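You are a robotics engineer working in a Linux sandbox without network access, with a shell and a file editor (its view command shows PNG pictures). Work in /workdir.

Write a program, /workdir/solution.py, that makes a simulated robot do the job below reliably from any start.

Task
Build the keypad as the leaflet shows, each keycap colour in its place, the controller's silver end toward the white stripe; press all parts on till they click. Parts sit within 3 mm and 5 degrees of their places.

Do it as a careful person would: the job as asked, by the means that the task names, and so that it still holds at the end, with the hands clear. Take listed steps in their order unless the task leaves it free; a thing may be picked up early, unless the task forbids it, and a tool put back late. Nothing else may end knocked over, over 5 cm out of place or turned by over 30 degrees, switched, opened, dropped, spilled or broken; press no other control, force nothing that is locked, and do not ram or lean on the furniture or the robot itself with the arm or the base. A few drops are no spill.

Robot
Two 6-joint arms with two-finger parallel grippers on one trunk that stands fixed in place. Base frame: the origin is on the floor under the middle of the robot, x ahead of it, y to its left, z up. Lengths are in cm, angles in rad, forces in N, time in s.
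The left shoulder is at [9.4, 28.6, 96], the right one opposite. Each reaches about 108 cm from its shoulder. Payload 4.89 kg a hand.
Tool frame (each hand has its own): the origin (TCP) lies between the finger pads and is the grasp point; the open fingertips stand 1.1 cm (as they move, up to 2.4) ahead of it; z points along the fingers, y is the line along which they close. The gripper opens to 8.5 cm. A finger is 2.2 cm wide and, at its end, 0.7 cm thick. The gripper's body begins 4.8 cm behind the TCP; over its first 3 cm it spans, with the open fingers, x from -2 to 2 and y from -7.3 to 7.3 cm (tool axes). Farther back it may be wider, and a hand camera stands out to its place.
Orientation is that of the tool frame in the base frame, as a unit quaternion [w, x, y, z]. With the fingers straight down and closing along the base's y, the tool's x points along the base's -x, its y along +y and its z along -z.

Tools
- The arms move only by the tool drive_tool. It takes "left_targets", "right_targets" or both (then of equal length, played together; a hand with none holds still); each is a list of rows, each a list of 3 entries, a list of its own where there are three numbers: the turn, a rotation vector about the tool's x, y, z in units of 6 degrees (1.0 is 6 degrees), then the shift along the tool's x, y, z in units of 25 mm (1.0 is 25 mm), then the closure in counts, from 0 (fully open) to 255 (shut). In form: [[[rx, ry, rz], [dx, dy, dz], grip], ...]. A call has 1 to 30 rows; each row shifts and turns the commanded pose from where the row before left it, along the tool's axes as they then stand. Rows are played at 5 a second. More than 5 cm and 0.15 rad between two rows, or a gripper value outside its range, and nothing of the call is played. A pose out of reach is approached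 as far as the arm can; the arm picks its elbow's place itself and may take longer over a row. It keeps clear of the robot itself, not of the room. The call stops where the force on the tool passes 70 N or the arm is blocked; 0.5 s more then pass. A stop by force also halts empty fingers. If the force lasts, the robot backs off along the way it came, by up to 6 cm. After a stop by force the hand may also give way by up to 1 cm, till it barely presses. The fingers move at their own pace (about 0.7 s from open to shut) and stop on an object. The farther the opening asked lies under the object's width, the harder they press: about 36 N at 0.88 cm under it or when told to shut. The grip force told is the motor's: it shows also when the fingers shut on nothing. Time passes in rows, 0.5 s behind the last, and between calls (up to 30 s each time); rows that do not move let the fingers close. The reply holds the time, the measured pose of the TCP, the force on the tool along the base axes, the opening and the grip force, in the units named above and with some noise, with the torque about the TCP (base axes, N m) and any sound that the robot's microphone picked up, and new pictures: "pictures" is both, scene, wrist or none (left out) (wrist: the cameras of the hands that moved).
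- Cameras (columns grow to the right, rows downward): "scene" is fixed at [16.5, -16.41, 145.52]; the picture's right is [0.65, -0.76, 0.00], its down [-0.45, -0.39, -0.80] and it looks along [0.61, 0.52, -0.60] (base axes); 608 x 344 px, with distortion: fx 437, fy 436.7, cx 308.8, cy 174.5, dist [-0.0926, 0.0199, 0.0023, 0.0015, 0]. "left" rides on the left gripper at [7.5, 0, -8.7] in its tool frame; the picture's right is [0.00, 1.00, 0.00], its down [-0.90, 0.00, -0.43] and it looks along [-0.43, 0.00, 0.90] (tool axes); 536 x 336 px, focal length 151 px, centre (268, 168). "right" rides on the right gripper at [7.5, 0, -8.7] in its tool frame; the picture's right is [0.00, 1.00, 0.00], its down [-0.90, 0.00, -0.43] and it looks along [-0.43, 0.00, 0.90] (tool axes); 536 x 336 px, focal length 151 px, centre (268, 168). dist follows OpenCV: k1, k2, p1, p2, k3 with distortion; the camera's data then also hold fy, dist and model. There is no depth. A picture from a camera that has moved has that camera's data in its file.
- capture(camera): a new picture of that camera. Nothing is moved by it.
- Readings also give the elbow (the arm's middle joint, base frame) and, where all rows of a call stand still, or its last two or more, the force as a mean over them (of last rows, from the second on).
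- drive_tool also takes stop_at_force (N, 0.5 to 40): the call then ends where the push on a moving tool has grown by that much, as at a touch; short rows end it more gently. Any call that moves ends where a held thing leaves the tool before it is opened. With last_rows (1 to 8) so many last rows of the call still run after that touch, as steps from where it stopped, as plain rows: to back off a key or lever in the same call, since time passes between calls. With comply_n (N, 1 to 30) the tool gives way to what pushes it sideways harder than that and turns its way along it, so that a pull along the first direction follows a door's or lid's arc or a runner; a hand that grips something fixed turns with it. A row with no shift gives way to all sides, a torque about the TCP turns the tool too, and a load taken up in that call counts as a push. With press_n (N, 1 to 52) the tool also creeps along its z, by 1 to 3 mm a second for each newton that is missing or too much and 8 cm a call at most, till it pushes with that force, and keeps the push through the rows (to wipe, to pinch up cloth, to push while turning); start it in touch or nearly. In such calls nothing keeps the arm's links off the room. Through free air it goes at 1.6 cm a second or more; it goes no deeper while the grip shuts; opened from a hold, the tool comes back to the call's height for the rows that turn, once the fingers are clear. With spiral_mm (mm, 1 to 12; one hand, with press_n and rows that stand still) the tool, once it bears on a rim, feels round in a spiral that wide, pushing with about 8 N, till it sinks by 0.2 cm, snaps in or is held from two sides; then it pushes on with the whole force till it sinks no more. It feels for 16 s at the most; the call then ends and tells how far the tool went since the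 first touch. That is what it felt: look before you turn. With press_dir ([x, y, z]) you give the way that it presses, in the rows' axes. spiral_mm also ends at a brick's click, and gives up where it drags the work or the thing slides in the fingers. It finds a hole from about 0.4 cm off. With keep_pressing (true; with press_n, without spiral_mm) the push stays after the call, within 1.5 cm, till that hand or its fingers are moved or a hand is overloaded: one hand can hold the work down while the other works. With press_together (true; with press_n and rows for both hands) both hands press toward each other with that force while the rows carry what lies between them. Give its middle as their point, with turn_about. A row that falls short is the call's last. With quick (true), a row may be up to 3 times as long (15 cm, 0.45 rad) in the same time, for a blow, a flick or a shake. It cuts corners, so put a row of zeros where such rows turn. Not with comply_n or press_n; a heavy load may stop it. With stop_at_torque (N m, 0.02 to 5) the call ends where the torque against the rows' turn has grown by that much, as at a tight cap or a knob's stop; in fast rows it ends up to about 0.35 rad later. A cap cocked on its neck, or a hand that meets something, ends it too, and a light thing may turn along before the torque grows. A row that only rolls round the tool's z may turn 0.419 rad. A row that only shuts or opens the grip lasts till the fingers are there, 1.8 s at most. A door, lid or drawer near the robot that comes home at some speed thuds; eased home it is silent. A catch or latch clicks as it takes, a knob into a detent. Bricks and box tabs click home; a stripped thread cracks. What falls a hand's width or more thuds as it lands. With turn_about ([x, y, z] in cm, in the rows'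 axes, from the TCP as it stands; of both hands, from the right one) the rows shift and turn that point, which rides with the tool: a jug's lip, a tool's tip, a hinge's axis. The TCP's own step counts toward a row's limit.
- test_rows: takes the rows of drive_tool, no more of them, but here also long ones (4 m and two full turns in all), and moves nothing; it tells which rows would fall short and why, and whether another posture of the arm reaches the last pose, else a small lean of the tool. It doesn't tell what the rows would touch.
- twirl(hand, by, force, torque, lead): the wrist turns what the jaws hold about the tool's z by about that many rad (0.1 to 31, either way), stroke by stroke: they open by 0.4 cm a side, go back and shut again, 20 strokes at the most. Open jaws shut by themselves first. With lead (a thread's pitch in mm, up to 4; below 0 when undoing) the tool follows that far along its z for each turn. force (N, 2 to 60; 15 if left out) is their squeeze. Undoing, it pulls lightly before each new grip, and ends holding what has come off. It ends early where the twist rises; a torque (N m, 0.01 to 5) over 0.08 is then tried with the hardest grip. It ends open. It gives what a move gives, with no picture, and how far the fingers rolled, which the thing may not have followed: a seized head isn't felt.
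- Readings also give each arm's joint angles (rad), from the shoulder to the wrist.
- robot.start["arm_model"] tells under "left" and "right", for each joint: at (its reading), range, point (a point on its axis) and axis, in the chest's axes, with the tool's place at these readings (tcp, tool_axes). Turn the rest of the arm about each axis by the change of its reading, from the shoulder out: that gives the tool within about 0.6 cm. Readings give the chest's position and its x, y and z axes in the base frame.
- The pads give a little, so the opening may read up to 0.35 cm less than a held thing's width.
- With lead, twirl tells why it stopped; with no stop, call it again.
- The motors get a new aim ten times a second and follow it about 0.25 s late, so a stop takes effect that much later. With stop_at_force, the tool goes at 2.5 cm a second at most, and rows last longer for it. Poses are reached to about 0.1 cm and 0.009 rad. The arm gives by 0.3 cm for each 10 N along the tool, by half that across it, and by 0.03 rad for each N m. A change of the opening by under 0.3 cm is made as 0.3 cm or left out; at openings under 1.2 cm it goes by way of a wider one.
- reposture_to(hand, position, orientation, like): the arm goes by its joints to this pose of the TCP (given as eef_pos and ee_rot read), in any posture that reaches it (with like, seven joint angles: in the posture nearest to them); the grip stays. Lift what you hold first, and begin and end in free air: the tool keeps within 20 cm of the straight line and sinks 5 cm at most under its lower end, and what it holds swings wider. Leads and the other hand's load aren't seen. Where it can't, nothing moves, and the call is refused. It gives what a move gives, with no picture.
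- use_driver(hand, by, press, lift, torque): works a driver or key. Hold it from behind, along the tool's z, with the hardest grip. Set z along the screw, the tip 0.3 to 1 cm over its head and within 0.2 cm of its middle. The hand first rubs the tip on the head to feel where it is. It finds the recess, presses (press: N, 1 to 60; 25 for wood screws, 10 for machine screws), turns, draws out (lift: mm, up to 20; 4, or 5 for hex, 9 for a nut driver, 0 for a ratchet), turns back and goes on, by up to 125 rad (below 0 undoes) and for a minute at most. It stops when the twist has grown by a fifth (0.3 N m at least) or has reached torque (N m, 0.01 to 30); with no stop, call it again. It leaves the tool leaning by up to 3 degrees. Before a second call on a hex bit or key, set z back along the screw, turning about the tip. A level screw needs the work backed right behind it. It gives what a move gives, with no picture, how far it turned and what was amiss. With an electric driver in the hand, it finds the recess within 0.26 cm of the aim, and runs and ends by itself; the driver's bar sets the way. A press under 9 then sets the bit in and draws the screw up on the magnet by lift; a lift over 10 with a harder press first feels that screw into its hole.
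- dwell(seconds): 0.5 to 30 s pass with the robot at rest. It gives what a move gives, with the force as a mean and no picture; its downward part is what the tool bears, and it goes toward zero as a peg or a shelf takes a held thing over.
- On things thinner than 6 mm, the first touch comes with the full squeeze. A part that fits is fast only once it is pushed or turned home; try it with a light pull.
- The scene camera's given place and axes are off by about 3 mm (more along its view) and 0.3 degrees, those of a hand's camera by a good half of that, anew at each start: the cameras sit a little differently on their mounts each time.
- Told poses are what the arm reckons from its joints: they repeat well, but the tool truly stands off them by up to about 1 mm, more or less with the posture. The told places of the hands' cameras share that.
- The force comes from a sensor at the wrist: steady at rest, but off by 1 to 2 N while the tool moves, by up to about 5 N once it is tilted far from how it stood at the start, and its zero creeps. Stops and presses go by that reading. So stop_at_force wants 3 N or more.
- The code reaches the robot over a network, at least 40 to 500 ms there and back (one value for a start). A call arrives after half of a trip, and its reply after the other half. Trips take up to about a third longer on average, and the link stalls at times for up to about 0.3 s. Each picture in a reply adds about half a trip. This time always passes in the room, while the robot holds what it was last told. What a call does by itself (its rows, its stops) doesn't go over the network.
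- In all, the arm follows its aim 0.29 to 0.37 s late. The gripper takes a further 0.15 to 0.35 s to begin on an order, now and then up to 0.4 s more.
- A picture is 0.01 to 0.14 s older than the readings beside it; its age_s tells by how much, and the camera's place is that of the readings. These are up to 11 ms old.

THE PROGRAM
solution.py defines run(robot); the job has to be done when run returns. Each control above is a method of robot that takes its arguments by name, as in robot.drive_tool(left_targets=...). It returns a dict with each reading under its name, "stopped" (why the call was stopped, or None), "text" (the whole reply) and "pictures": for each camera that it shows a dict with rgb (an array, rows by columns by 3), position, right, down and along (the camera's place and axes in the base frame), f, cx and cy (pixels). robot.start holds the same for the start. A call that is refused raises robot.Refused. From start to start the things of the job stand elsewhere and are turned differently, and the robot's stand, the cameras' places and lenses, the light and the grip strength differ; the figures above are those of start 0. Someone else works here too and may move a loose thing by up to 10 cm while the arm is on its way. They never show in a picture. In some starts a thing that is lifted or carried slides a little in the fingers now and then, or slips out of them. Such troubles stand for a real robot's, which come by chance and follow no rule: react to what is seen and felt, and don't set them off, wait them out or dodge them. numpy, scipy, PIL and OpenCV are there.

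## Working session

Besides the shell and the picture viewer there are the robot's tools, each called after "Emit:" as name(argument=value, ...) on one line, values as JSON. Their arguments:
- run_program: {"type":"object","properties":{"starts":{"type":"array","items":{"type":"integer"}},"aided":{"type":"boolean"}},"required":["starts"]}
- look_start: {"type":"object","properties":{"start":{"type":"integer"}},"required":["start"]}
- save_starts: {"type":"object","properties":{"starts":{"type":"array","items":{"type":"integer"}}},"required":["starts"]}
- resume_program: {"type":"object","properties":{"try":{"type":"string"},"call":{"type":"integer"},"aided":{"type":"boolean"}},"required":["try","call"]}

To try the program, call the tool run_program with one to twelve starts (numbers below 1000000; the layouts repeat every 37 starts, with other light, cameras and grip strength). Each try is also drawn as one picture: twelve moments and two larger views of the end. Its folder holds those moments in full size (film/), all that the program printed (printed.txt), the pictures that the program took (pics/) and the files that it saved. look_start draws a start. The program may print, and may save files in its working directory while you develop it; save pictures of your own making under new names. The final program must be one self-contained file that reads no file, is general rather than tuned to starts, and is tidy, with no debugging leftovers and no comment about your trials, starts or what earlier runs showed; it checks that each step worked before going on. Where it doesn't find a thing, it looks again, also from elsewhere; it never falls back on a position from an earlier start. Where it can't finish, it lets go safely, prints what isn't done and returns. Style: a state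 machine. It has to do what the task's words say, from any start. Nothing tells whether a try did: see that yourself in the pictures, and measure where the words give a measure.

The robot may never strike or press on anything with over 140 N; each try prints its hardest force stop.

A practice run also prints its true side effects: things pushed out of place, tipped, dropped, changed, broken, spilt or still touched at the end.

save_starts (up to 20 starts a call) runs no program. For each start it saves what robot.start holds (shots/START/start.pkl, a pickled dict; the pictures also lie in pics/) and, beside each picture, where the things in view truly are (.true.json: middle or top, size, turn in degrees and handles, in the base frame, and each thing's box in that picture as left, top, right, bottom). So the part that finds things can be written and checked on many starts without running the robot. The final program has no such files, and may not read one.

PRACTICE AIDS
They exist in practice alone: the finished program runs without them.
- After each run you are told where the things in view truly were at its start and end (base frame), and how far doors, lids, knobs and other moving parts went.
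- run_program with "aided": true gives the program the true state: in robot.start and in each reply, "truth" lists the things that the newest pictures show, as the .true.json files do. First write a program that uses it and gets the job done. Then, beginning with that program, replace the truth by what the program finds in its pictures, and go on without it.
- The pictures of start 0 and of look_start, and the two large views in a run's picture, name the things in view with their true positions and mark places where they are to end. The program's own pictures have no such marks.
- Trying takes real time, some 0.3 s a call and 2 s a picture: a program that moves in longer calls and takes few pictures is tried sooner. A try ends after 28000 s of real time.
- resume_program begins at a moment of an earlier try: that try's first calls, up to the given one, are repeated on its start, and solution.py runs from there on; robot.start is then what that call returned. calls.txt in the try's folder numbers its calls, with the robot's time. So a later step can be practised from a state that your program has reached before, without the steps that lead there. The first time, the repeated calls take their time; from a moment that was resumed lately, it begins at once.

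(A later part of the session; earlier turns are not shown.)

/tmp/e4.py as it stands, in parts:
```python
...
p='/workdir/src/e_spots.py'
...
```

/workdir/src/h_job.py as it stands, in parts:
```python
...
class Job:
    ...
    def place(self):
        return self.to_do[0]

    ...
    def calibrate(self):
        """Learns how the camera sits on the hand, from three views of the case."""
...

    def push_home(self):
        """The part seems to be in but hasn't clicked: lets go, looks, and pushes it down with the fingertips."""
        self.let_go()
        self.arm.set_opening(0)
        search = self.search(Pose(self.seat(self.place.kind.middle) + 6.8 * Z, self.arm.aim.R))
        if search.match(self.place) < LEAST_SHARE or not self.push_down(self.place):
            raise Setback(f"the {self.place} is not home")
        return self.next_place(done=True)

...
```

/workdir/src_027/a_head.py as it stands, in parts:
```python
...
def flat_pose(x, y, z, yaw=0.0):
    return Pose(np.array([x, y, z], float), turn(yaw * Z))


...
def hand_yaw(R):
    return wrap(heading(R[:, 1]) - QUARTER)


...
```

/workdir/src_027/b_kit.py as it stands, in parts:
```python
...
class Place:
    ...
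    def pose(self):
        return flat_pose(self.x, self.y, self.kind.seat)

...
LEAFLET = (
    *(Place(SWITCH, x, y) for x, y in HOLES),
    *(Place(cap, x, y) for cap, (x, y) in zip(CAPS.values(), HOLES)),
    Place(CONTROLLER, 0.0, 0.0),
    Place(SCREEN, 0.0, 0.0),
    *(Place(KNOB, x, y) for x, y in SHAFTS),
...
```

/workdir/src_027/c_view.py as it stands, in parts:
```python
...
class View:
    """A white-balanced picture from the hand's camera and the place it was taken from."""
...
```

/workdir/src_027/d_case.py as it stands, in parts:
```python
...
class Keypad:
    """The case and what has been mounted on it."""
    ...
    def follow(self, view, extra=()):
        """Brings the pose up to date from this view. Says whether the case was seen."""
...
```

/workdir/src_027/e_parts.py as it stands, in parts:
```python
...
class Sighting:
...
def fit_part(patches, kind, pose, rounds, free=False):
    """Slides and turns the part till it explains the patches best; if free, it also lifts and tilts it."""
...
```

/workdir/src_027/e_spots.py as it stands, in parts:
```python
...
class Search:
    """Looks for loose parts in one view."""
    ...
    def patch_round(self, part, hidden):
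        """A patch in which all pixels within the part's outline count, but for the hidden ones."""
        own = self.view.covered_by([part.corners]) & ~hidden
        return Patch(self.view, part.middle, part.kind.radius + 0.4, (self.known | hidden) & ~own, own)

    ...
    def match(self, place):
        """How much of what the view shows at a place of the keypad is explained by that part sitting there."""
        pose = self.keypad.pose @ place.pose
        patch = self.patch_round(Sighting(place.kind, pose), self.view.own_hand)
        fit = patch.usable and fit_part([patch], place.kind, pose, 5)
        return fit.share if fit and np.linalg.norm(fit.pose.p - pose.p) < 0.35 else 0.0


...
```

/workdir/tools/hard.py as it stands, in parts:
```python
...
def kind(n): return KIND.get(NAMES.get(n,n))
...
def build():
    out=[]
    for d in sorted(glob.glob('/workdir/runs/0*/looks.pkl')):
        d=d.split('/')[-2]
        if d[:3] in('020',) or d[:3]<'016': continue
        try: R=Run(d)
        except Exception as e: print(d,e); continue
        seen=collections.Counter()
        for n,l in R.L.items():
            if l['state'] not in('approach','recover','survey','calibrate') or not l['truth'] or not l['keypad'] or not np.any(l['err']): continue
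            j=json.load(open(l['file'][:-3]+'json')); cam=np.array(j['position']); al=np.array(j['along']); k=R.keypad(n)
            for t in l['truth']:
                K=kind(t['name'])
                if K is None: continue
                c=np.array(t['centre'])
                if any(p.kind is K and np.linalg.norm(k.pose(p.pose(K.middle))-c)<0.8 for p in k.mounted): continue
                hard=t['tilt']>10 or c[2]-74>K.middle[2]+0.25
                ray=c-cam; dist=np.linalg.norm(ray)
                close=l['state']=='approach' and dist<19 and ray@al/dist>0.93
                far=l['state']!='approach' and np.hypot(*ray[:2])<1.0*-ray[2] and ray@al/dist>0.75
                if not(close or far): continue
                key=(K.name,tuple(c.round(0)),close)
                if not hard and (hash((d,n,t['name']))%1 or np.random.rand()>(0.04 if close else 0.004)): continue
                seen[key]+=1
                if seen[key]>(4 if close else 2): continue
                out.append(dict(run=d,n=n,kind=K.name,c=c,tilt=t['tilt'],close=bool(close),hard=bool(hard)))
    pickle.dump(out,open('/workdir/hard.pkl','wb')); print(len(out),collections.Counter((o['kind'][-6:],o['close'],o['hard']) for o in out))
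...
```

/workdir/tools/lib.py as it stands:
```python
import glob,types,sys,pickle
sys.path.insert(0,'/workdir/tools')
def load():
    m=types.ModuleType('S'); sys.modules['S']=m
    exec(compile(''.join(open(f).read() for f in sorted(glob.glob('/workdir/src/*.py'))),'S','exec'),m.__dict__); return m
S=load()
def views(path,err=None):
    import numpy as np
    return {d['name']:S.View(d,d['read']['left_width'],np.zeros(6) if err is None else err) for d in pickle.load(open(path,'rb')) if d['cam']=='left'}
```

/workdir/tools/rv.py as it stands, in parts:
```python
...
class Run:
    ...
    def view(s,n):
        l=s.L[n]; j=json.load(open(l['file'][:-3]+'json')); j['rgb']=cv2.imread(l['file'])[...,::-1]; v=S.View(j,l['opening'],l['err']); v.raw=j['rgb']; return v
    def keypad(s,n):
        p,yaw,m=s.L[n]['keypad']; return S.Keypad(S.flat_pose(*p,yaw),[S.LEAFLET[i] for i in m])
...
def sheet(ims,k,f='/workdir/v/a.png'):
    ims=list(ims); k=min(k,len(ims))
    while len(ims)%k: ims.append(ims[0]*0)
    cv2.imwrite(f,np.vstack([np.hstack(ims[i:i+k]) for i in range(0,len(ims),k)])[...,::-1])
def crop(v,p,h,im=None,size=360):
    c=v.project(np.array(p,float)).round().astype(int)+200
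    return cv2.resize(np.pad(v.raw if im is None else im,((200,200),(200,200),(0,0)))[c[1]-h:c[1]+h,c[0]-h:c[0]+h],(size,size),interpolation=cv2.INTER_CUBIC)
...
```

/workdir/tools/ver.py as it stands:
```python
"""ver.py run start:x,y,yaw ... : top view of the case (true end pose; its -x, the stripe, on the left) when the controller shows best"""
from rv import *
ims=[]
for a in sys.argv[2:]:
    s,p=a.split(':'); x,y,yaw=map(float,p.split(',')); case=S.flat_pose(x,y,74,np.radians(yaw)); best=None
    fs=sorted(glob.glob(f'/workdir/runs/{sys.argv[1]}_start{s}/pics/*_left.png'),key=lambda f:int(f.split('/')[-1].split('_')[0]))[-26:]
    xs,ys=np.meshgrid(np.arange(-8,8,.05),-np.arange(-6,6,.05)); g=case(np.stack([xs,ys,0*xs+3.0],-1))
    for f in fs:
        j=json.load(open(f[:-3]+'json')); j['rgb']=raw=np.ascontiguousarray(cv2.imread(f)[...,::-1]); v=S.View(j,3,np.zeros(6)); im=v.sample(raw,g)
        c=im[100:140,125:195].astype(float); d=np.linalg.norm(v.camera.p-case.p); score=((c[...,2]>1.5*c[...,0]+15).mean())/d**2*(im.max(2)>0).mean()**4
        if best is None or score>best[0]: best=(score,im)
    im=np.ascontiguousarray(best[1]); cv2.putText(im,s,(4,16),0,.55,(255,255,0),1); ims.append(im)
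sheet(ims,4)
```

View /workdir/v/a.png

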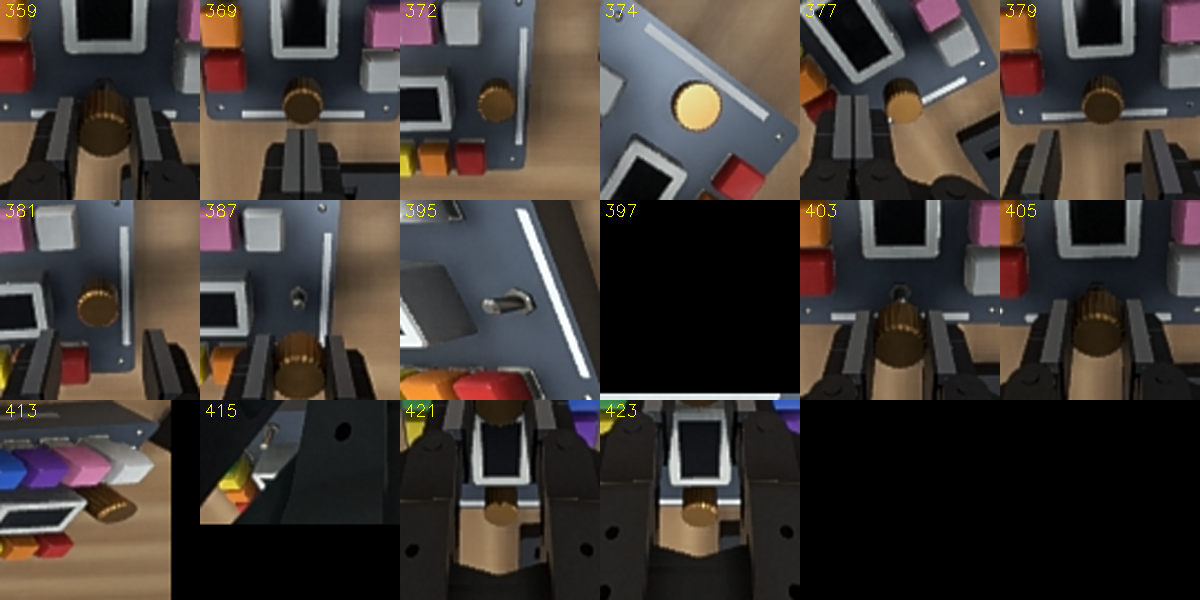

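```bash
cd /workdir/tools; export OMP_NUM_THREADS=1 OPENBLAS_NUM_THREADS=1; python - <<'E'
from rv import *
ims=[]
def test(v,k,place,tag):
    k.follow(v); s=S.Search(v,k); pose=k.pose@place.pose; patch=s.patch_round(S.Sighting(place.kind,pose),v.own_hand); f=S.fit_part([patch],place.kind,pose,5)
    im=np.ascontiguousarray(crop(v,pose(place.kind.middle),32,size=170)); cv2.putText(im,tag,(2,12),0,.4,(255,255,0),1); cv2.putText(im,f'{f.share:.2f} d{np.linalg.norm(f.pose.p-pose.p):.2f}',(2,165),0,.45,(0,255,255),1); ims.append(im)
f=glob.glob('/workdir/runs/027_start2009/pics/369_left.png')[0]
j=json.load(open(f[:-3]+'json')); j['rgb']=raw=np.ascontiguousarray(cv2.imread(f)[...,::-1]); v=S.View(j,0,np.zeros(6)); v.raw=raw
test(v,S.Keypad(S.flat_pose(79.6,36.1,74,np.radians(-91)),list(S.LEAFLET[:18])),S.LEAFLET[18],'2009')
for d in sorted(glob.glob('/workdir/runs/0*/looks.pkl')):
    d=d.split('/')[-2]
    if d[:3]<'021': continue
    R=Run(d)
    for n,l in R.L.items():
        if l['state']=='push_home':
            k=R.keypad(n); place=next(p for p in S.LEAFLET if p not in k.mounted); test(R.view(n),k,place,f'{d[1:3]}s{d[9:]} {n}')
print(len(ims)); sheet(ims[:40],8)
E
```

```text
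15
```

View /workdir/v/a.png

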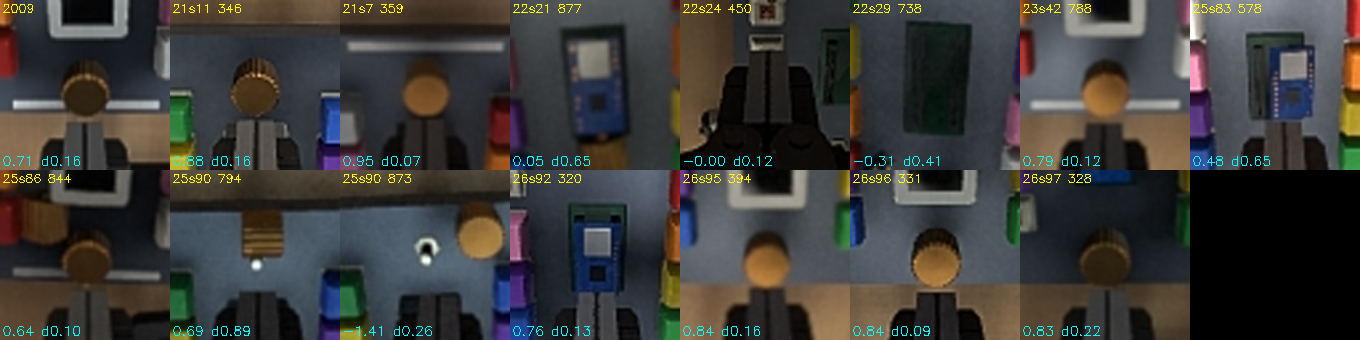

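```bash
cd /workdir/tools; export OMP_NUM_THREADS=1 OPENBLAS_NUM_THREADS=1; python - <<'E'
from rv import *
fs=sorted(glob.glob('/workdir/runs/027_start2009/pics/*_left.png'),key=lambda f:int(f.split('/')[-1].split('_')[0]))
def V(f,w,e):
    j=json.load(open(f[:-3]+'json')); j['rgb']=raw=np.ascontiguousarray(cv2.imread(f)[...,::-1]); v=S.View(j,w,e); v.raw=raw; return v
vs=[V(f,0,np.zeros(6)) for f in fs[:8]]; print([(f.split('/')[-1][:3],v.tool.p.round(1).tolist(),round(float(S.hand_yaw(v.tool.R)),1)) for f,v in zip(fs,vs)])
cal=[v for v in vs if v.tool.p[2]<83][:3]
for z in (73.85,73.95,74.05):
    e,case,sh=S.calibrate(cal,S.flat_pose(79.5,36.2,z,np.radians(-90))); print(e,case.p,sh)
    k=S.Keypad(case,list(S.LEAFLET[:18])); place=S.LEAFLET[18]
    for n in (357,359,369):
        v=V(f'/workdir/runs/027_start2009/pics/{n}_left.png',2.0 if n<360 else 0,e); print(n,k.follow(v),k.pose.p,end=' ')
    s=S.Search(v,k); pose=k.pose@place.pose; patch=s.patch_round(S.Sighting(place.kind,pose),v.own_hand); f=S.fit_part([patch],place.kind,pose,5); print('\n  ',patch.usable,f.share,f.pose.p-pose.p,s.match(place))
E
```

```text
[('000', [54.8, 57.1, 100.4], -0.0), ('004', [74.0, 39.9, 100.0], 0.0), ('006', [79.5, 36.1, 89.0], 0.0), ('011', [79.8, 33.1, 82.0], -1.5), ('014', [82.5, 36.0, 81.9], -0.0), ('016', [79.8, 39.1, 82.0], 1.5), ('019', [77.0, 43.0, 89.0], 0.0), ('022', [77.0, 20.0, 88.9], 0.0)]
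[-0.03 -0.22  0.12 -0.01  0.    0.  ] [79.54 36.22 73.85] 0.9545454545454546
357 True [79.54 35.96 73.85] 359 True [79.55 35.96 73.85] 369 True [79.52 35.95 73.85] 
   True 0.8015827709597182 [0.01 0.55 0.  ] 0.0
[-0.03 -0.18  0.03 -0.01  0.    0.  ] [79.54 36.22 73.95] 0.9545454545454546
357 True [79.54 35.96 73.95] 359 True [79.55 35.96 73.95] 369 True [79.52 35.95 73.95] 
   True 0.8026576994363194 [0.06 0.5  0.  ] 0.0
[-0.03 -0.13 -0.06 -0.01  0.    0.  ] [79.54 36.22 74.05] 0.9545454545454546
357 True [79.54 35.96 74.05] 359 True [79.55 35.96 74.05] 369 True [79.52 35.95 74.05] 
   True 0.80259559662531 [0.06 0.5  0.  ] 0.0
```

```bash
cd /workdir; cmp solution.py final_027.py
```

```text
(no output)
```

Emit:
run_program(starts=[2021,2022,2023,2024,2025,2026,2027,2028,2029,2030,2031,2032])

```text
start 2021: the program ran to its end; ended at 729 s after 392 calls; force stops 0; side effects: none; picture: runs/028_start2021/film.png
truly, at the start (base frame, cm): keypad case middle [80.5, 35.9, 75.7], turned 92.0 degrees; controller board middle [73.3, 68.0, 74.6], turned 30.0 degrees; keypad screen middle [64.7, 62.4, 75.0], turned -129.0 degrees; key switch middle [97.4, 37.1, 74.9], turned -111.0 degrees; red keycap middle [92.3, 24.2, 74.6], turned -110.0 degrees; key switch middle [95.3, 45.9, 74.9], turned 111.0 degrees; orange keycap middle [90.0, 35.9, 74.6], turned 28.0 degrees; key switch middle [89.3, 65.3, 74.9], turned -28.0 degrees; yellow keycap middle [72.5, 25.1, 74.6], turned -16.0 degrees; key switch middle [83.9, 24.5, 74.9], turned -18.0 degrees; green keycap middle [68.7, 17.3, 74.6], turned 24.0 degrees; key switch middle [90.0, 58.8, 74.9], turned 134.0 degrees; white keycap middle [89.5, 41.5, 74.6], turned 18.0 degrees; key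 switch middle [75.8, 16.4, 74.9], turned 156.0 degrees; pink keycap middle [67.2, 44.4, 74.6], turned 144.0 degrees; key switch middle [67.2, 49.9, 74.9], turned -29.0 degrees
truly, at the end (base frame, cm): keypad case middle [77.6, 36.7, 75.7], turned 92.0 degrees; keypad screen middle [77.6, 36.7, 77.0], turned -88.0 degrees; red keycap middle [74.0, 33.3, 77.3], turned -178.0 degrees; orange keycap middle [73.9, 35.5, 77.3], turned 92.0 degrees; yellow keycap middle [73.8, 37.7, 77.3], turned -88.0 degrees; green keycap middle [73.7, 39.9, 77.3], turned 92.0 degrees; white keycap middle [81.6, 33.6, 77.3], turned 92.0 degrees; pink keycap middle [81.5, 35.8, 77.3], turned 93.0 degrees; purple keycap middle [81.4, 38.0, 77.3], turned -88.0 degrees; blue keycap middle [81.3, 40.2, 77.3], turned 3.0 degrees; brass knob middle [77.4, 41.6, 77.1], turned -27.0 degrees; brass knob middle [77.8, 31.8, 77.1], turned -111.0 degrees; switch holder middle [74.5, 53.7, 74.7], turned -90.0 degrees; teal kit box left front ear middle [67.4, -34.7, 74.1], turned to -0.0 degrees (shut 90.0, open 0.0); teal kit box left side middle [67.4, -23.9, 74.1], turned to 0.0 degrees (shut 90.0, open 0.0); teal kit box left back ear middle [67.4, -13.2, 74.1], turned to 0.0 degrees (shut 90.0, open 0.0)
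truly, parts that move: teal kit box left front ear turns from 90 (shut) to 0 (open) degrees: -0 at the start, -0 to -0 on the way, -0 at the end; teal kit box left side turns from 90 (shut) to 0 (open) degrees: 0 at the start, 0 to 0 on the way, 0 at the end; teal kit box left back ear turns from 90 (shut) to 0 (open) degrees: 0 at the start, 0 to 0 on the way, 0 at the end
CALIBRATE: the views of the case disagree
The keypad is built.

start 2022: the program ran to its end; ended at 687 s after 355 calls; force stops 0; side effects: none; picture: runs/028_start2022/film.png
truly, at the start (base frame, cm): keypad case middle [79.5, 36.2, 75.7], turned -90.0 degrees; controller board middle [65.4, 50.7, 74.6], turned -130.0 degrees; keypad screen middle [95.1, 44.8, 75.0], turned 56.0 degrees; key switch middle [94.9, 55.0, 74.9], turned 17.0 degrees; red keycap middle [87.9, 47.9, 74.6], turned -119.0 degrees; key switch middle [69.8, 43.0, 74.9], turned 168.0 degrees; orange keycap middle [70.9, 29.3, 74.6], turned -150.0 degrees; key switch middle [69.2, 20.2, 74.9], turned -111.0 degrees; yellow keycap middle [74.0, 17.2, 74.6], turned -102.0 degrees; key switch middle [89.7, 62.7, 74.9], turned 119.0 degrees; green keycap middle [86.3, 15.9, 74.6], turned -14.0 degrees; key switch middle [96.4, 37.6, 74.9], turned -153.0 degrees; white keycap middle [93.0, 22.2, 74.6], turned 94.0 degrees; key switch middle [78.0, 25.1, 74.9], turned 46.0 degrees; pink keycap middle [69.2, 16.3, 74.6], turned -64.0 degrees; key switch middle [65.5, 33.0, 74.9], turned -29.0 degrees
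truly, at the end (base frame, cm): keypad case middle [79.5, 36.2, 75.7], turned -90.0 degrees; keypad screen middle [79.5, 36.2, 77.0], turned 89.0 degrees; red keycap middle [83.3, 39.5, 77.3], turned 179.0 degrees; orange keycap middle [83.3, 37.3, 77.3], turned -91.0 degrees; yellow keycap middle [83.3, 35.1, 77.3], turned 179.0 degrees; green keycap middle [83.3, 32.9, 77.3], turned -91.0 degrees; white keycap middle [75.7, 39.5, 77.3], turned 180.0 degrees; pink keycap middle [75.7, 37.3, 77.3], turned 0.0 degrees; purple keycap middle [75.7, 35.1, 77.3], turned -1.0 degrees; blue keycap middle [75.7, 32.9, 77.3], turned 89.0 degrees; brass knob middle [79.5, 31.3, 77.1], turned 158.0 degrees; brass knob middle [79.5, 41.1, 77.1], turned -137.0 degrees; switch holder middle [74.5, 53.7, 74.7], turned -90.0 degrees; teal kit box left front ear middle [67.4, -34.7, 74.1], turned to -0.0 degrees (shut 90.0, open 0.0); teal kit box left side middle [67.4, -23.9, 74.1], turned to 0.0 degrees (shut 90.0, open 0.0); teal kit box left back ear middle [67.4, -13.2, 74.1], turned to 0.0 degrees (shut 90.0, open 0.0)
truly, parts that move: teal kit box left front ear turns from 90 (shut) to 0 (open) degrees: -0 at the start, -0 to -0 on the way, -0 at the end; teal kit box left side turns from 90 (shut) to 0 (open) degrees: 0 at the start, 0 to 0 on the way, 0 at the end; teal kit box left back ear turns from 90 (shut) to 0 (open) degrees: 0 at the start, 0 to 0 on the way, 0 at the end
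The keypad is built.

start 2023: the program ran to its end; ended at 601 s after 362 calls; force stops 0; side effects: none; picture: runs/028_start2023/film.png
truly, at the start (base frame, cm): keypad case middle [79.9, 49.5, 75.7], turned 3.0 degrees; controller board middle [82.7, 69.7, 74.6], turned -15.0 degrees; keypad screen middle [93.6, 67.7, 75.0], turned -120.0 degrees; key switch middle [84.9, 77.2, 74.9], turned 131.0 degrees; red keycap middle [94.7, 40.9, 74.6], turned 97.0 degrees; key switch middle [81.6, 61.1, 74.9], turned -92.0 degrees; orange keycap middle [65.9, 41.0, 74.6], turned 94.0 degrees; key switch middle [65.1, 45.7, 74.9], turned 137.0 degrees; yellow keycap middle [72.4, 26.7, 74.6], turned -60.0 degrees; key switch middle [93.0, 32.1, 74.9], turned 136.0 degrees; green keycap middle [88.2, 31.7, 74.6], turned 148.0 degrees; key switch middle [67.6, 31.3, 74.9], turned 14.0 degrees; white keycap middle [91.4, 47.6, 74.6], turned 57.0 degrees; key switch middle [65.5, 50.3, 74.9], turned 134.0 degrees; pink keycap middle [68.6, 35.7, 74.6], turned -152.0 degrees; key switch middle [93.8, 55.8, 74.9], turned 41.0 degrees
truly, at the end (base frame, cm): keypad case middle [79.8, 49.5, 75.7], turned 4.0 degrees; keypad screen middle [79.8, 49.5, 77.0], turned -176.0 degrees; red keycap middle [76.3, 53.1, 77.3], turned 94.0 degrees; orange keycap middle [78.5, 53.2, 77.3], turned 94.0 degrees; yellow keycap middle [80.7, 53.4, 77.3], turned -86.0 degrees; green keycap middle [82.9, 53.5, 77.3], turned -176.0 degrees; white keycap middle [76.8, 45.5, 77.3], turned 93.0 degrees; pink keycap middle [79.0, 45.6, 77.3], turned -176.0 degrees; purple keycap middle [81.2, 45.8, 77.3], turned 4.0 degrees; blue keycap middle [83.4, 45.9,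 77.3], turned -176.0 degrees; brass knob middle [84.7, 49.8, 77.1], turned 116.0 degrees; brass knob middle [74.9, 49.2, 77.1], turned 93.0 degrees; switch holder middle [74.5, 63.7, 74.7], turned -90.0 degrees; teal kit box left front ear middle [67.4, -24.7, 74.1], turned to -0.0 degrees (shut 90.0, open 0.0); mini board middle [68.5, -42.3, 74.8], turned -87.0 degrees; teal kit box left side middle [67.4, -13.9, 74.1], turned to 0.0 degrees (shut 90.0, open 0.0)
truly, parts that move: teal kit box left front ear turns from 90 (shut) to 0 (open) degrees: -0 at the start, -0 to -0 on the way, -0 at the end; teal kit box left side turns from 90 (shut) to 0 (open) degrees: 0 at the start, 0 to 0 on the way, 0 at the end
The keypad is built.

start 2024: the program ran to its end; ended at 642 s after 367 calls; force stops 0; side effects: none; picture: runs/028_start2024/film.png
truly, at the start (base frame, cm): keypad case middle [80.0, 34.9, 75.7], turned -94.0 degrees; controller board middle [89.3, 44.3, 74.6], turned 100.0 degrees; keypad screen middle [85.4, 62.3, 75.0], turned -91.0 degrees; key switch middle [87.9, 51.7, 74.9], turned 2.0 degrees; red keycap middle [71.1, 27.1, 74.6], turned 59.0 degrees; key switch middle [81.4, 49.3, 74.9], turned 13.0 degrees; orange keycap middle [68.5, 22.0, 74.6], turned 33.0 degrees; key switch middle [80.8, 23.4, 74.9], turned 141.0 degrees; yellow keycap middle [64.7, 12.8, 74.6], turned -8.0 degrees; key switch middle [68.5, 34.8, 74.9], turned 67.0 degrees; green keycap middle [98.6, 25.3, 74.6], turned -46.0 degrees; key switch middle [86.6, 23.0, 74.9], turned 155.0 degrees; white keycap middle [72.5, 20.8, 74.6], turned -66.0 degrees; key switch middle [63.6, 36.7, 74.9], turned -73.0 degrees; pink keycap middle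 [91.2, 34.7, 74.6], turned 53.0 degrees; key switch middle [64.0, 47.7, 74.9], turned 153.0 degrees
truly, at the end (base frame, cm): keypad case middle [80.2, 34.8, 75.7], turned -94.0 degrees; keypad screen middle [80.2, 34.8, 77.0], turned -94.0 degrees; red keycap middle [84.2, 37.8, 77.3], turned -4.0 degrees; orange keycap middle [84.0, 35.6, 77.3], turned 86.0 degrees; yellow keycap middle [83.9, 33.4, 77.3], turned -94.0 degrees; green keycap middle [83.7, 31.3, 77.3], turned -94.0 degrees; white keycap middle [76.6, 38.4, 77.3], turned -4.0 degrees; pink keycap middle [76.4, 36.2, 77.3], turned -4.0 degrees; purple keycap middle [76.3, 34.0, 77.3], turned -4.0 degrees; blue keycap middle [76.1, 31.8, 77.3], turned -4.0 degrees; brass knob middle [80.5, 39.7, 77.1], turned 18.0 degrees; brass knob middle [79.8, 29.9, 77.1], turned 153.0 degrees; switch holder middle [74.5, 53.7, 74.7], turned -90.0 degrees; teal kit box left front ear middle [67.4, -34.7, 74.1], turned to -0.0 degrees (shut 90.0, open 0.0); teal kit box left side middle [67.4, -23.9, 74.1], turned to 0.0 degrees (shut 90.0, open 0.0); teal kit box front wall middle [79.5, -35.0, 74.1], turned to -0.0 degrees (shut 90.0, open 0.0)
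truly, parts that move: teal kit box left front ear turns from 90 (shut) to 0 (open) degrees: -0 at the start, -0 to -0 on the way, -0 at the end; teal kit box left side turns from 90 (shut) to 0 (open) degrees: 0 at the start, 0 to 0 on the way, 0 at the end; teal kit box front wall turns from 90 (shut) to 0 (open) degrees: -0 at the start, -0 to -0 on the way, -0 at the end
The keypad is built.

start 2025: the program ran to its end; ended at 597 s after 356 calls; force stops 0; side effects: none; picture: runs/028_start2025/film.png
truly, at the start (base frame, cm): keypad case middle [80.6, 35.5, 75.7], turned -93.0 degrees; controller board middle [64.8, 35.6, 74.6], turned -28.0 degrees; keypad screen middle [92.5, 31.5, 75.0], turned -174.0 degrees; key switch middle [89.9, 68.9, 74.9], turned 51.0 degrees; red keycap middle [74.0, 20.7, 74.6], turned -151.0 degrees; key switch middle [83.6, 52.4, 74.9], turned 44.0 degrees; orange keycap middle [92.1, 25.6, 74.6], turned 53.0 degrees; key switch middle [81.7, 47.4, 74.9], turned 153.0 degrees; yellow keycap middle [70.1, 16.5, 74.6], turned 119.0 degrees; key switch middle [91.9, 53.5, 74.9], turned 10.0 degrees; green keycap middle [68.2, 11.1, 74.6], turned -55.0 degrees; key switch middle [83.3, 64.5, 74.9], turned -15.0 degrees; white keycap middle [89.1, 15.4, 74.6], turned -3.0 degrees; key switch middle [65.1, 53.8, 74.9], turned 170.0 degrees; pink keycap middle [61.5, 47.0, 74.6], turned -95.0 degrees; key switch middle [67.0, 42.7, 74.9], turned -140.0 degrees
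truly, at the end (base frame, cm): keypad case middle [80.5, 35.4, 75.7], turned -92.0 degrees; keypad screen middle [80.5, 35.4, 77.0], turned -93.0 degrees; red keycap middle [84.4, 38.6, 77.3], turned -92.0 degrees; orange keycap middle [84.3, 36.4, 77.3], turned -2.0 degrees; yellow keycap middle [84.2, 34.2, 77.3], turned 178.0 degrees; green keycap middle [84.1, 32.0, 77.3], turned -2.0 degrees; white keycap middle [76.8, 38.9, 77.3], turned 88.0 degrees; pink keycap middle [76.7, 36.7, 77.3], turned -2.0 degrees; purple keycap middle [76.6, 34.5, 77.3], turned -2.0 degrees; blue keycap middle [76.5, 32.3, 77.3], turned -92.0 degrees; brass knob middle [80.7, 40.3, 77.1], turned 20.0 degrees; brass knob middle [80.3, 30.5, 77.1], turned -21.0 degrees; switch holder middle [74.5, 53.7, 74.7], turned -90.0 degrees; teal kit box left front ear middle [67.4, -34.7, 74.1], turned to -0.0 degrees (shut 90.0, open 0.0); teal kit box left side middle [67.4, -23.9, 74.1], turned to 0.0 degrees (shut 90.0, open 0.0); teal kit box left back ear middle [67.4, -13.2, 74.1], turned to 0.0 degrees (shut 90.0, open 0.0)
truly, parts that move: teal kit box left front ear turns from 90 (shut) to 0 (open) degrees: -0 at the start, -0 to -0 on the way, -0 at the end; teal kit box left side turns from 90 (shut) to 0 (open) degrees: 0 at the start, 0 to 0 on the way, 0 at the end; teal kit box left back ear turns from 90 (shut) to 0 (open) degrees: 0 at the start, 0 to 0 on the way, 0 at the end
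The keypad is built.

start 2026: the program ran to its end; ended at 967 s after 474 calls; force stops 0; side effects: none; picture: runs/028_start2026/film.png
truly, at the start (base frame, cm): keypad case middle [79.5, 48.1, 75.7], turned -90.0 degrees; controller board middle [77.4, 80.7, 74.6], turned 76.0 degrees; keypad screen middle [63.6, 67.4, 75.0], turned -72.0 degrees; key switch middle [85.3, 59.0, 74.9], turned -96.0 degrees; red keycap middle [83.0, 33.5, 74.6], turned 85.0 degrees; key switch middle [98.2, 44.9, 74.9], turned -43.0 degrees; orange keycap middle [70.7, 48.6, 74.6], turned -121.0 degrees; key switch middle [65.6, 60.2, 74.9], turned -165.0 degrees; yellow keycap middle [69.2, 44.3, 74.6], turned 97.0 degrees; key switch middle [91.0, 57.5, 74.9], turned 131.0 degrees; green keycap middle [65.2, 42.7, 74.6], turned -74.0 degrees; key switch middle [84.5, 71.8, 74.9], turned -151.0 degrees; white keycap middle [75.8, 36.2, 74.6], turned 118.0 degrees; key switch middle [88.4, 40.5, 74.9], turned -78.0 degrees; pink keycap middle [90.6, 20.7, 74.6], turned -14.0 degrees; key switch middle [95.0, 49.8, 74.9], turned 177.0 degrees
truly, at the end (base frame, cm): keypad case middle [79.4, 48.0, 75.7], turned -89.0 degrees; keypad screen middle [79.4, 48.0, 77.0], turned -89.0 degrees; red keycap middle [83.2, 51.4, 77.3], turned 0.0 degrees; orange keycap middle [83.2, 49.2, 77.3], turned -179.0 degrees; yellow keycap middle [83.3, 47.0, 77.3], turned -179.0 degrees; green keycap middle [83.3, 44.8, 77.3], turned 0.0 degrees; white keycap middle [75.6, 51.3, 77.3], turned -179.0 degrees; pink keycap middle [75.6, 49.1, 77.3], turned -88.0 degrees; purple keycap middle [75.7, 46.9, 77.3], turned -89.0 degrees; blue keycap middle [75.7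, 44.7, 77.3], turned -90.0 degrees; brass knob middle [79.5, 43.1, 77.1], turned 159.0 degrees; brass knob middle [79.4, 52.9, 77.1], turned -67.0 degrees; switch holder middle [74.5, 63.7, 74.7], turned -90.0 degrees; teal kit box left front ear middle [67.4, -24.7, 74.1], turned to -0.0 degrees (shut 90.0, open 0.0); teal kit box lid flap middle [79.5, 17.8, 74.1], turned to 0.0 degrees (shut 90.0, open 0.0); mini board middle [68.5, -42.3, 74.8], turned -87.0 degrees
truly, parts that move: teal kit box left front ear turns from 90 (shut) to 0 (open) degrees: -0 at the start, -0 to -0 on the way, -0 at the end; teal kit box lid flap turns from 90 (shut) to 0 (open) degrees: 0 at the start, 0 to 0 on the way, 0 at the end
CARRY: the switch slipped
The keypad is built.

start 2027: the program ran to its end; ended at 653 s after 374 calls; force stops 0; side effects: none; picture: runs/028_start2027/film.png
truly, at the start (base frame, cm): keypad case middle [78.1, 33.2, 75.7], turned 97.0 degrees; controller board middle [83.6, 17.7, 74.6], turned 143.0 degrees; keypad screen middle [84.6, 69.6, 75.0], turned -172.0 degrees; key switch middle [76.6, 66.7, 74.9], turned 103.0 degrees; red keycap middle [89.5, 31.5, 74.6], turned 133.0 degrees; key switch middle [66.4, 55.3, 74.9], turned -116.0 degrees; orange keycap middle [69.0, 21.0, 74.6], turned 12.0 degrees; key switch middle [78.2, 19.2, 74.9], turned 16.0 degrees; yellow keycap middle [63.6, 30.6, 74.6], turned -107.0 degrees; key switch middle [63.5, 61.8, 74.9], turned -16.0 degrees; green keycap middle [78.7, 22.9, 74.6], turned 70.0 degrees; key switch middle [86.9, 44.6, 74.9], turned 134.0 degrees; white keycap middle [82.6, 48.7, 74.6], turned 63.0 degrees; key switch middle [87.9, 27.2, 74.9],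 turned -53.0 degrees; pink keycap middle [66.1, 13.2, 74.6], turned 159.0 degrees; key switch middle [84.9, 55.4, 74.9], turned 119.0 degrees
truly, at the end (base frame, cm): keypad case middle [78.1, 33.1, 75.7], turned 97.0 degrees; keypad screen middle [78.1, 33.1, 77.0], turned -83.0 degrees; red keycap middle [74.7, 29.4, 77.3], turned -173.0 degrees; orange keycap middle [74.5, 31.6, 77.3], turned -83.0 degrees; yellow keycap middle [74.2, 33.7, 77.3], turned -173.0 degrees; green keycap middle [73.9, 35.9, 77.3], turned 7.0 degrees; white keycap middle [82.3, 30.3, 77.3], turned 8.0 degrees; pink keycap middle [82.0, 32.5, 77.3], turned 96.0 degrees; purple keycap middle [81.7, 34.6, 77.3], turned 7.0 degrees; blue keycap middle [81.5, 36.8, 77.3], turned 97.0 degrees; brass knob middle [77.5, 38.0, 77.1], turned -152.0 degrees; brass knob middle [78.7, 28.2, 77.1], turned 73.0 degrees; switch holder middle [74.5, 53.7, 74.7], turned -90.0 degrees; teal kit box left front ear middle [67.4, -34.7, 74.1], turned to -0.0 degrees (shut 90.0, open 0.0); teal kit box left side middle [67.4, -23.9, 74.1], turned to 0.0 degrees (shut 90.0, open 0.0); teal kit box front wall middle [79.5, -35.0, 74.1], turned to -0.0 degrees (shut 90.0, open 0.0)
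truly, parts that move: teal kit box left front ear turns from 90 (shut) to 0 (open) degrees: -0 at the start, -0 to -0 on the way, -0 at the end; teal kit box left side turns from 90 (shut) to 0 (open) degrees: 0 at the start, 0 to 0 on the way, 0 at the end; teal kit box front wall turns from 90 (shut) to 0 (open) degrees: -0 at the start, -0 to -0 on the way, -0 at the end
The keypad is built.

start 2028: the program ran to its end; ended at 663 s after 370 calls; force stops 0; side effects: none; picture: runs/028_start2028/film.png
truly, at the start (base frame, cm): keypad case middle [79.5, 35.6, 75.7], turned -88.0 degrees; controller board middle [86.6, 21.5, 74.6], turned 56.0 degrees; keypad screen middle [83.3, 46.5, 75.0], turned 177.0 degrees; key switch middle [88.9, 55.3, 74.9], turned -149.0 degrees; red keycap middle [92.9, 24.2, 74.6], turned 53.0 degrees; key switch middle [63.1, 21.3, 74.9], turned -75.0 degrees; orange keycap middle [76.8, 24.3, 74.6], turned 157.0 degrees; key switch middle [66.9, 46.1, 74.9], turned 81.0 degrees; yellow keycap middle [90.4, 15.7, 74.6], turned -7.0 degrees; key switch middle [95.2, 43.5, 74.9], turned 25.0 degrees; green keycap middle [69.2, 17.2, 74.6], turned 97.0 degrees; key switch middle [64.6, 56.3, 74.9], turned -90.0 degrees; white keycap middle [67.1, 31.7, 74.6], turned 156.0 degrees; key switch middle [81.0, 24.2, 74.9], turned 92.0 degrees; pink keycap middle [63.5, 41.0, 74.6], turned -106.0 degrees; key switch middle [91.9, 32.9, 74.9], turned 113.0 degrees
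truly, at the end (base frame, cm): keypad case middle [79.8, 35.4, 75.7], turned -89.0 degrees; keypad screen middle [79.8, 35.4, 77.0], turned 91.0 degrees; red keycap middle [83.6, 38.7, 77.3], turned 1.0 degrees; orange keycap middle [83.6, 36.5, 77.3], turned 91.0 degrees; yellow keycap middle [83.6, 34.3, 77.3], turned -89.0 degrees; green keycap middle [83.6, 32.1, 77.3], turned -179.0 degrees; white keycap middle [76.0, 38.7, 77.3], turned 91.0 degrees; pink keycap middle [76.0, 36.5, 77.3], turned -179.0 degrees; purple keycap middle [76.0, 34.3, 77.3], turned -89.0 degrees; blue keycap middle [76.0, 32.1, 77.3], turned -89.0 degrees; brass knob middle [79.8, 30.5, 77.1], turned 158.0 degrees; brass knob middle [79.7, 40.3, 77.1], turned -22.0 degrees; switch holder middle [74.5, 53.7, 74.7], turned -90.0 degrees; teal kit box left front ear middle [67.4, -34.7, 74.1], turned to -0.0 degrees (shut 90.0, open 0.0); teal kit box left side middle [67.4, -23.9, 74.1], turned to 0.0 degrees (shut 90.0, open 0.0); teal kit box left back ear middle [67.4, -13.2, 74.1], turned to 0.0 degrees (shut 90.0, open 0.0)
truly, parts that move: teal kit box left front ear turns from 90 (shut) to 0 (open) degrees: -0 at the start, -0 to -0 on the way, -0 at the end; teal kit box left side turns from 90 (shut) to 0 (open) degrees: 0 at the start, 0 to 0 on the way, 0 at the end; teal kit box left back ear turns from 90 (shut) to 0 (open) degrees: 0 at the start, 0 to 0 on the way, 0 at the end
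The keypad is built.

start 2029: the program ran to its end; ended at 753 s after 379 calls; force stops 0; side effects: none; picture: runs/028_start2029/film.png
truly, at the start (base frame, cm): keypad case middle [82.5, 37.9, 75.7], turned -89.0 degrees; controller board middle [81.7, 64.5, 74.6], turned -152.0 degrees; keypad screen middle [67.4, 66.6, 75.0], turned -153.0 degrees; key switch middle [87.6, 54.9, 74.9], turned -59.0 degrees; red keycap middle [64.1, 38.1, 74.6], turned -130.0 degrees; key switch middle [64.3, 56.6, 74.9], turned 171.0 degrees; orange keycap middle [83.2, 25.2, 74.6], turned -118.0 degrees; key switch middle [67.8, 28.7, 74.9], turned -11.0 degrees; yellow keycap middle [67.1, 8.4, 74.6], turned 146.0 degrees; key switch middle [70.0, 14.1, 74.9], turned -104.0 degrees; green keycap middle [78.9, 22.2, 74.6], turned 139.0 degrees; key switch middle [72.1, 38.1, 74.9], turned 178.0 degrees; white keycap middle [63.3, 48.3, 74.6], turned 139.0 degrees; key switch middle [87.9, 26.8, 74.9], turned 84.0 degrees; pink keycap middle [93.6, 30.5, 74.6], turned 177.0 degrees; key switch middle [81.6, 52.7, 74.9], turned -112.0 degrees
truly, at the end (base frame, cm): keypad case middle [82.7, 37.9, 75.7], turned -89.0 degrees; keypad screen middle [82.7, 37.9, 77.0], turned -89.0 degrees; red keycap middle [86.4, 41.3, 77.3], turned -178.0 degrees; orange keycap middle [86.4, 39.1, 77.3], turned -178.0 degrees; yellow keycap middle [86.5, 36.9, 77.3], turned 91.0 degrees; green keycap middle [86.5, 34.7, 77.3], turned 91.0 degrees; white keycap middle [78.8, 41.1, 77.3], turned 92.0 degrees; pink keycap middle [78.8, 38.9, 77.3], turned 91.0 degrees; purple keycap middle [78.9, 36.7, 77.3], turned -179.0 degrees; blue keycap middle [78.9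, 34.5, 77.3], turned -178.0 degrees; brass knob middle [82.8, 33.0, 77.0], turned 116.0 degrees; brass knob middle [82.6, 42.8, 77.1], turned -65.0 degrees; switch holder middle [74.5, 53.7, 74.7], turned -90.0 degrees; teal kit box left front ear middle [67.4, -34.7, 74.1], turned to -0.0 degrees (shut 90.0, open 0.0); teal kit box left side middle [67.4, -23.9, 74.1], turned to 0.0 degrees (shut 90.0, open 0.0); teal kit box left back ear middle [67.4, -13.2, 74.1], turned to 0.0 degrees (shut 90.0, open 0.0)
truly, parts that move: teal kit box left front ear turns from 90 (shut) to 0 (open) degrees: -0 at the start, -0 to -0 on the way, -0 at the end; teal kit box left side turns from 90 (shut) to 0 (open) degrees: 0 at the start, 0 to 0 on the way, 0 at the end; teal kit box left back ear turns from 90 (shut) to 0 (open) degrees: 0 at the start, 0 to 0 on the way, 0 at the end
The keypad is built.

start 2030: the program ran to its end; ended at 596 s after 357 calls; force stops 0; side effects: none; picture: runs/028_start2030/film.png
truly, at the start (base frame, cm): keypad case middle [78.9, 37.7, 75.7], turned -88.0 degrees; controller board middle [62.3, 61.9, 74.6], turned -142.0 degrees; keypad screen middle [65.7, 38.4, 75.0], turned -108.0 degrees; key switch middle [96.5, 48.3, 74.9], turned -12.0 degrees; red keycap middle [73.2, 16.8, 74.6], turned 121.0 degrees; key switch middle [63.8, 44.3, 74.9], turned -132.0 degrees; orange keycap middle [67.0, 24.4, 74.6], turned 112.0 degrees; key switch middle [90.7, 32.1, 74.9], turned -81.0 degrees; yellow keycap middle [65.2, 15.0, 74.6], turned 177.0 degrees; key switch middle [94.6, 51.9, 74.9], turned 117.0 degrees; green keycap middle [82.2, 26.5, 74.6], turned -35.0 degrees; key switch middle [72.7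, 69.8, 74.9], turned 144.0 degrees; white keycap middle [90.6, 11.3, 74.6], turned -153.0 degrees; key switch middle [89.5, 40.9, 74.9], turned 2.0 degrees; pink keycap middle [90.8, 25.5, 74.6], turned 87.0 degrees; key switch middle [83.9, 65.3, 74.9], turned -46.0 degrees
truly, at the end (base frame, cm): keypad case middle [79.2, 37.4, 75.7], turned -87.0 degrees; keypad screen middle [79.2, 37.4, 77.0], turned -87.0 degrees; red keycap middle [82.8, 41.0, 77.3], turned -176.0 degrees; orange keycap middle [82.9, 38.8, 77.3], turned -176.0 degrees; yellow keycap middle [83.1, 36.6, 77.3], turned 93.0 degrees; green keycap middle [83.2, 34.4, 77.3], turned -87.0 degrees; white keycap middle [75.2, 40.5, 77.3], turned -87.0 degrees; pink keycap middle [75.3, 38.3, 77.3], turned 3.0 degrees; purple keycap middle [75.5, 36.1, 77.3], turned -176.0 degrees; blue keycap middle [75.6, 33.9, 77.3], turned -86.0 degrees; brass knob middle [78.9, 42.3, 77.1], turned -176.0 degrees; brass knob middle [79.5, 32.5, 77.1], turned 70.0 degrees; switch holder middle [74.5, 53.7, 74.7], turned -90.0 degrees; teal kit box left front ear middle [67.4, -34.7, 74.1], turned to -0.0 degrees (shut 90.0, open 0.0); teal kit box left side middle [67.4, -23.9, 74.1], turned to 0.0 degrees (shut 90.0, open 0.0); mini board middle [68.5, -52.3, 74.8], turned -87.0 degrees
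truly, parts that move: teal kit box left front ear turns from 90 (shut) to 0 (open) degrees: -0 at the start, -0 to -0 on the way, -0 at the end; teal kit box left side turns from 90 (shut) to 0 (open) degrees: 0 at the start, 0 to 0 on the way, 0 at the end
The keypad is built.

start 2031: the program ran to its end; ended at 827 s after 382 calls; force stops 0; side effects: none; picture: runs/028_start2031/film.png
truly, at the start (base frame, cm): keypad case middle [82.3, 37.4, 75.7], turned -81.0 degrees; controller board middle [85.2, 59.5, 74.6], turned -174.0 degrees; keypad screen middle [98.8, 58.2, 75.0], turned 113.0 degrees; key switch middle [64.1, 62.9, 74.9], turned 150.0 degrees; red keycap middle [64.2, 39.6, 74.6], turned -177.0 degrees; key switch middle [64.8, 56.1, 74.9], turned -18.0 degrees; orange keycap middle [62.5, 9.6, 74.6], turned 8.0 degrees; key switch middle [93.7, 27.2, 74.9], turned -172.0 degrees; yellow keycap middle [96.9, 38.9, 74.6], turned 63.0 degrees; key switch middle [60.8, 48.8, 74.9], turned -95.0 degrees; green keycap middle [92.4, 13.1, 74.6], turned -110.0 degrees; key switch middle [81.7, 65.8, 74.9], turned -152.0 degrees; white keycap middle [70.6, 37.5, 74.6], turned -139.0 degrees; key switch middle [92.1, 37.1, 74.9], turned 59.0 degrees; pink keycap middle [70.6, 33.1, 74.6], turned 64.0 degrees; key switch middle [91.8, 46.1, 74.9], turned -33.0 degrees
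truly, at the end (base frame, cm): keypad case middle [82.3, 37.5, 75.7], turned -82.0 degrees; keypad screen middle [82.3, 37.5, 77.0], turned 99.0 degrees; red keycap middle [85.6, 41.3, 77.3], turned 98.0 degrees; orange keycap middle [85.9, 39.1, 77.3], turned -82.0 degrees; yellow keycap middle [86.2, 37.0, 77.3], turned 9.0 degrees; green keycap middle [86.5, 34.8, 77.3], turned -172.0 degrees; white keycap middle [78.1, 40.2, 77.3], turned -81.0 degrees; pink keycap middle [78.4, 38.0, 77.3], turned 9.0 degrees; purple keycap middle [78.7, 35.8, 77.3], turned -81.0 degrees; blue keycap middle [79.0, 33.7, 77.3], turned -172.0 degrees; brass knob middle [83.0, 32.6, 77.1], turned -108.0 degrees; brass knob middle [81.6, 42.3, 77.1], turned -147.0 degrees; switch holder middle [74.5, 53.7, 74.7], turned -90.0 degrees; teal kit box left front ear middle [67.4, -34.7, 74.1], turned to -0.0 degrees (shut 90.0, open 0.0); teal kit box left side middle [67.4, -23.9, 74.1], turned to 0.0 degrees (shut 90.0, open 0.0); teal kit box left back ear middle [67.4, -13.2, 74.1], turned to 0.0 degrees (shut 90.0, open 0.0)
truly, parts that move: teal kit box left front ear turns from 90 (shut) to 0 (open) degrees: -0 at the start, -0 to -0 on the way, -0 at the end; teal kit box left side turns from 90 (shut) to 0 (open) degrees: 0 at the start, 0 to 0 on the way, 0 at the end; teal kit box left back ear turns from 90 (shut) to 0 (open) degrees: 0 at the start, 0 to 0 on the way, 0 at the end
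The keypad is built.

start 2032: the program ran to its end; ended at 863 s after 434 calls; force stops 0; side effects: none; picture: runs/028_start2032/film.png
truly, at the start (base frame, cm): keypad case middle [78.1, 35.5, 75.7], turned -91.0 degrees; controller board middle [92.8, 66.8, 74.6], turned 114.0 degrees; keypad screen middle [90.2, 31.1, 75.0], turned -36.0 degrees; key switch middle [88.1, 41.3, 74.9], turned 137.0 degrees; red keycap middle [69.3, 17.7, 74.6], turned -7.0 degrees; key switch middle [68.0, 29.0, 74.9], turned -105.0 degrees; orange keycap middle [65.2, 51.3, 74.6], turned -5.0 degrees; key switch middle [65.5, 64.7, 74.9], turned -164.0 degrees; yellow keycap middle [67.3, 34.8, 74.6], turned -118.0 degrees; key switch middle [87.5, 63.0, 74.9], turned 147.0 degrees; green keycap middle [66.7, 39.8, 74.6], turned -104.0 degrees; key switch middle [95.7, 35.8, 74.9], turned 12.0 degrees; white keycap middle [93.6, 13.2, 74.6], turned -127.0 degrees; key switch middle [87.7, 51.9, 74.9], turned 118.0 degrees; pink keycap middle [83.8, 14.9, 74.6], turned -132.0 degrees; key switch middle [84.3, 48.1, 74.9], turned 9.0 degrees
truly, at the end (base frame, cm): keypad case middle [78.1, 35.1, 75.7], turned -91.0 degrees; keypad screen middle [78.1, 35.1, 77.0], turned -91.0 degrees; red keycap middle [81.9, 38.4, 77.3], turned -91.0 degrees; orange keycap middle [81.9, 36.2, 77.3], turned -91.0 degrees; yellow keycap middle [81.9, 34.0, 77.3], turned 179.0 degrees; green keycap middle [81.8, 31.8, 77.3], turned 180.0 degrees; white keycap middle [74.3, 38.5, 77.3], turned -1.0 degrees; pink keycap middle [74.3, 36.3, 77.3], turned -91.0 degrees; purple keycap middle [74.3, 34.1, 77.3], turned 89.0 degrees; blue keycap middle [74.2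, 31.9, 77.3], turned -1.0 degrees; brass knob middle [78.0, 30.2, 77.1], turned -162.0 degrees; brass knob middle [78.1, 40.0, 77.1], turned -14.0 degrees; switch holder middle [74.5, 53.7, 74.7], turned -90.0 degrees; teal kit box left front ear middle [67.4, -34.7, 74.1], turned to -0.0 degrees (shut 90.0, open 0.0); teal kit box left side middle [67.4, -23.9, 74.1], turned to 0.0 degrees (shut 90.0, open 0.0); teal kit box left back ear middle [67.4, -13.2, 74.1], turned to 0.0 degrees (shut 90.0, open 0.0)
truly, parts that move: teal kit box left front ear turns from 90 (shut) to 0 (open) degrees: -0 at the start, -0 to -0 on the way, -0 at the end; teal kit box left side turns from 90 (shut) to 0 (open) degrees: 0 at the start, 0 to 0 on the way, 0 at the end; teal kit box left back ear turns from 90 (shut) to 0 (open) degrees: 0 at the start, 0 to 0 on the way, 0 at the end
CARRY: the switch slipped
GRIP: the fingers missed the knob
The keypad is built.
```

```bash
cd /workdir
cd tools; export OMP_NUM_THREADS=1 OPENBLAS_NUM_THREADS=1; python ver.py 028 2021:77.6,36.7,92 2022:79.5,36.2,-90 2023:79.8,49.5,4 2024:80.2,34.8,-94 2025:80.5,35.4,-92 2026:79.4,48,-89 2027:78.1,33.1,97 2028:79.8,35.4,-89 2029:82.7,37.9,-89 2030:79.2,37.4,-87 2031:82.3,37.5,-82 2032:78.1,35.1,-91
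```

```text
(no output)
```

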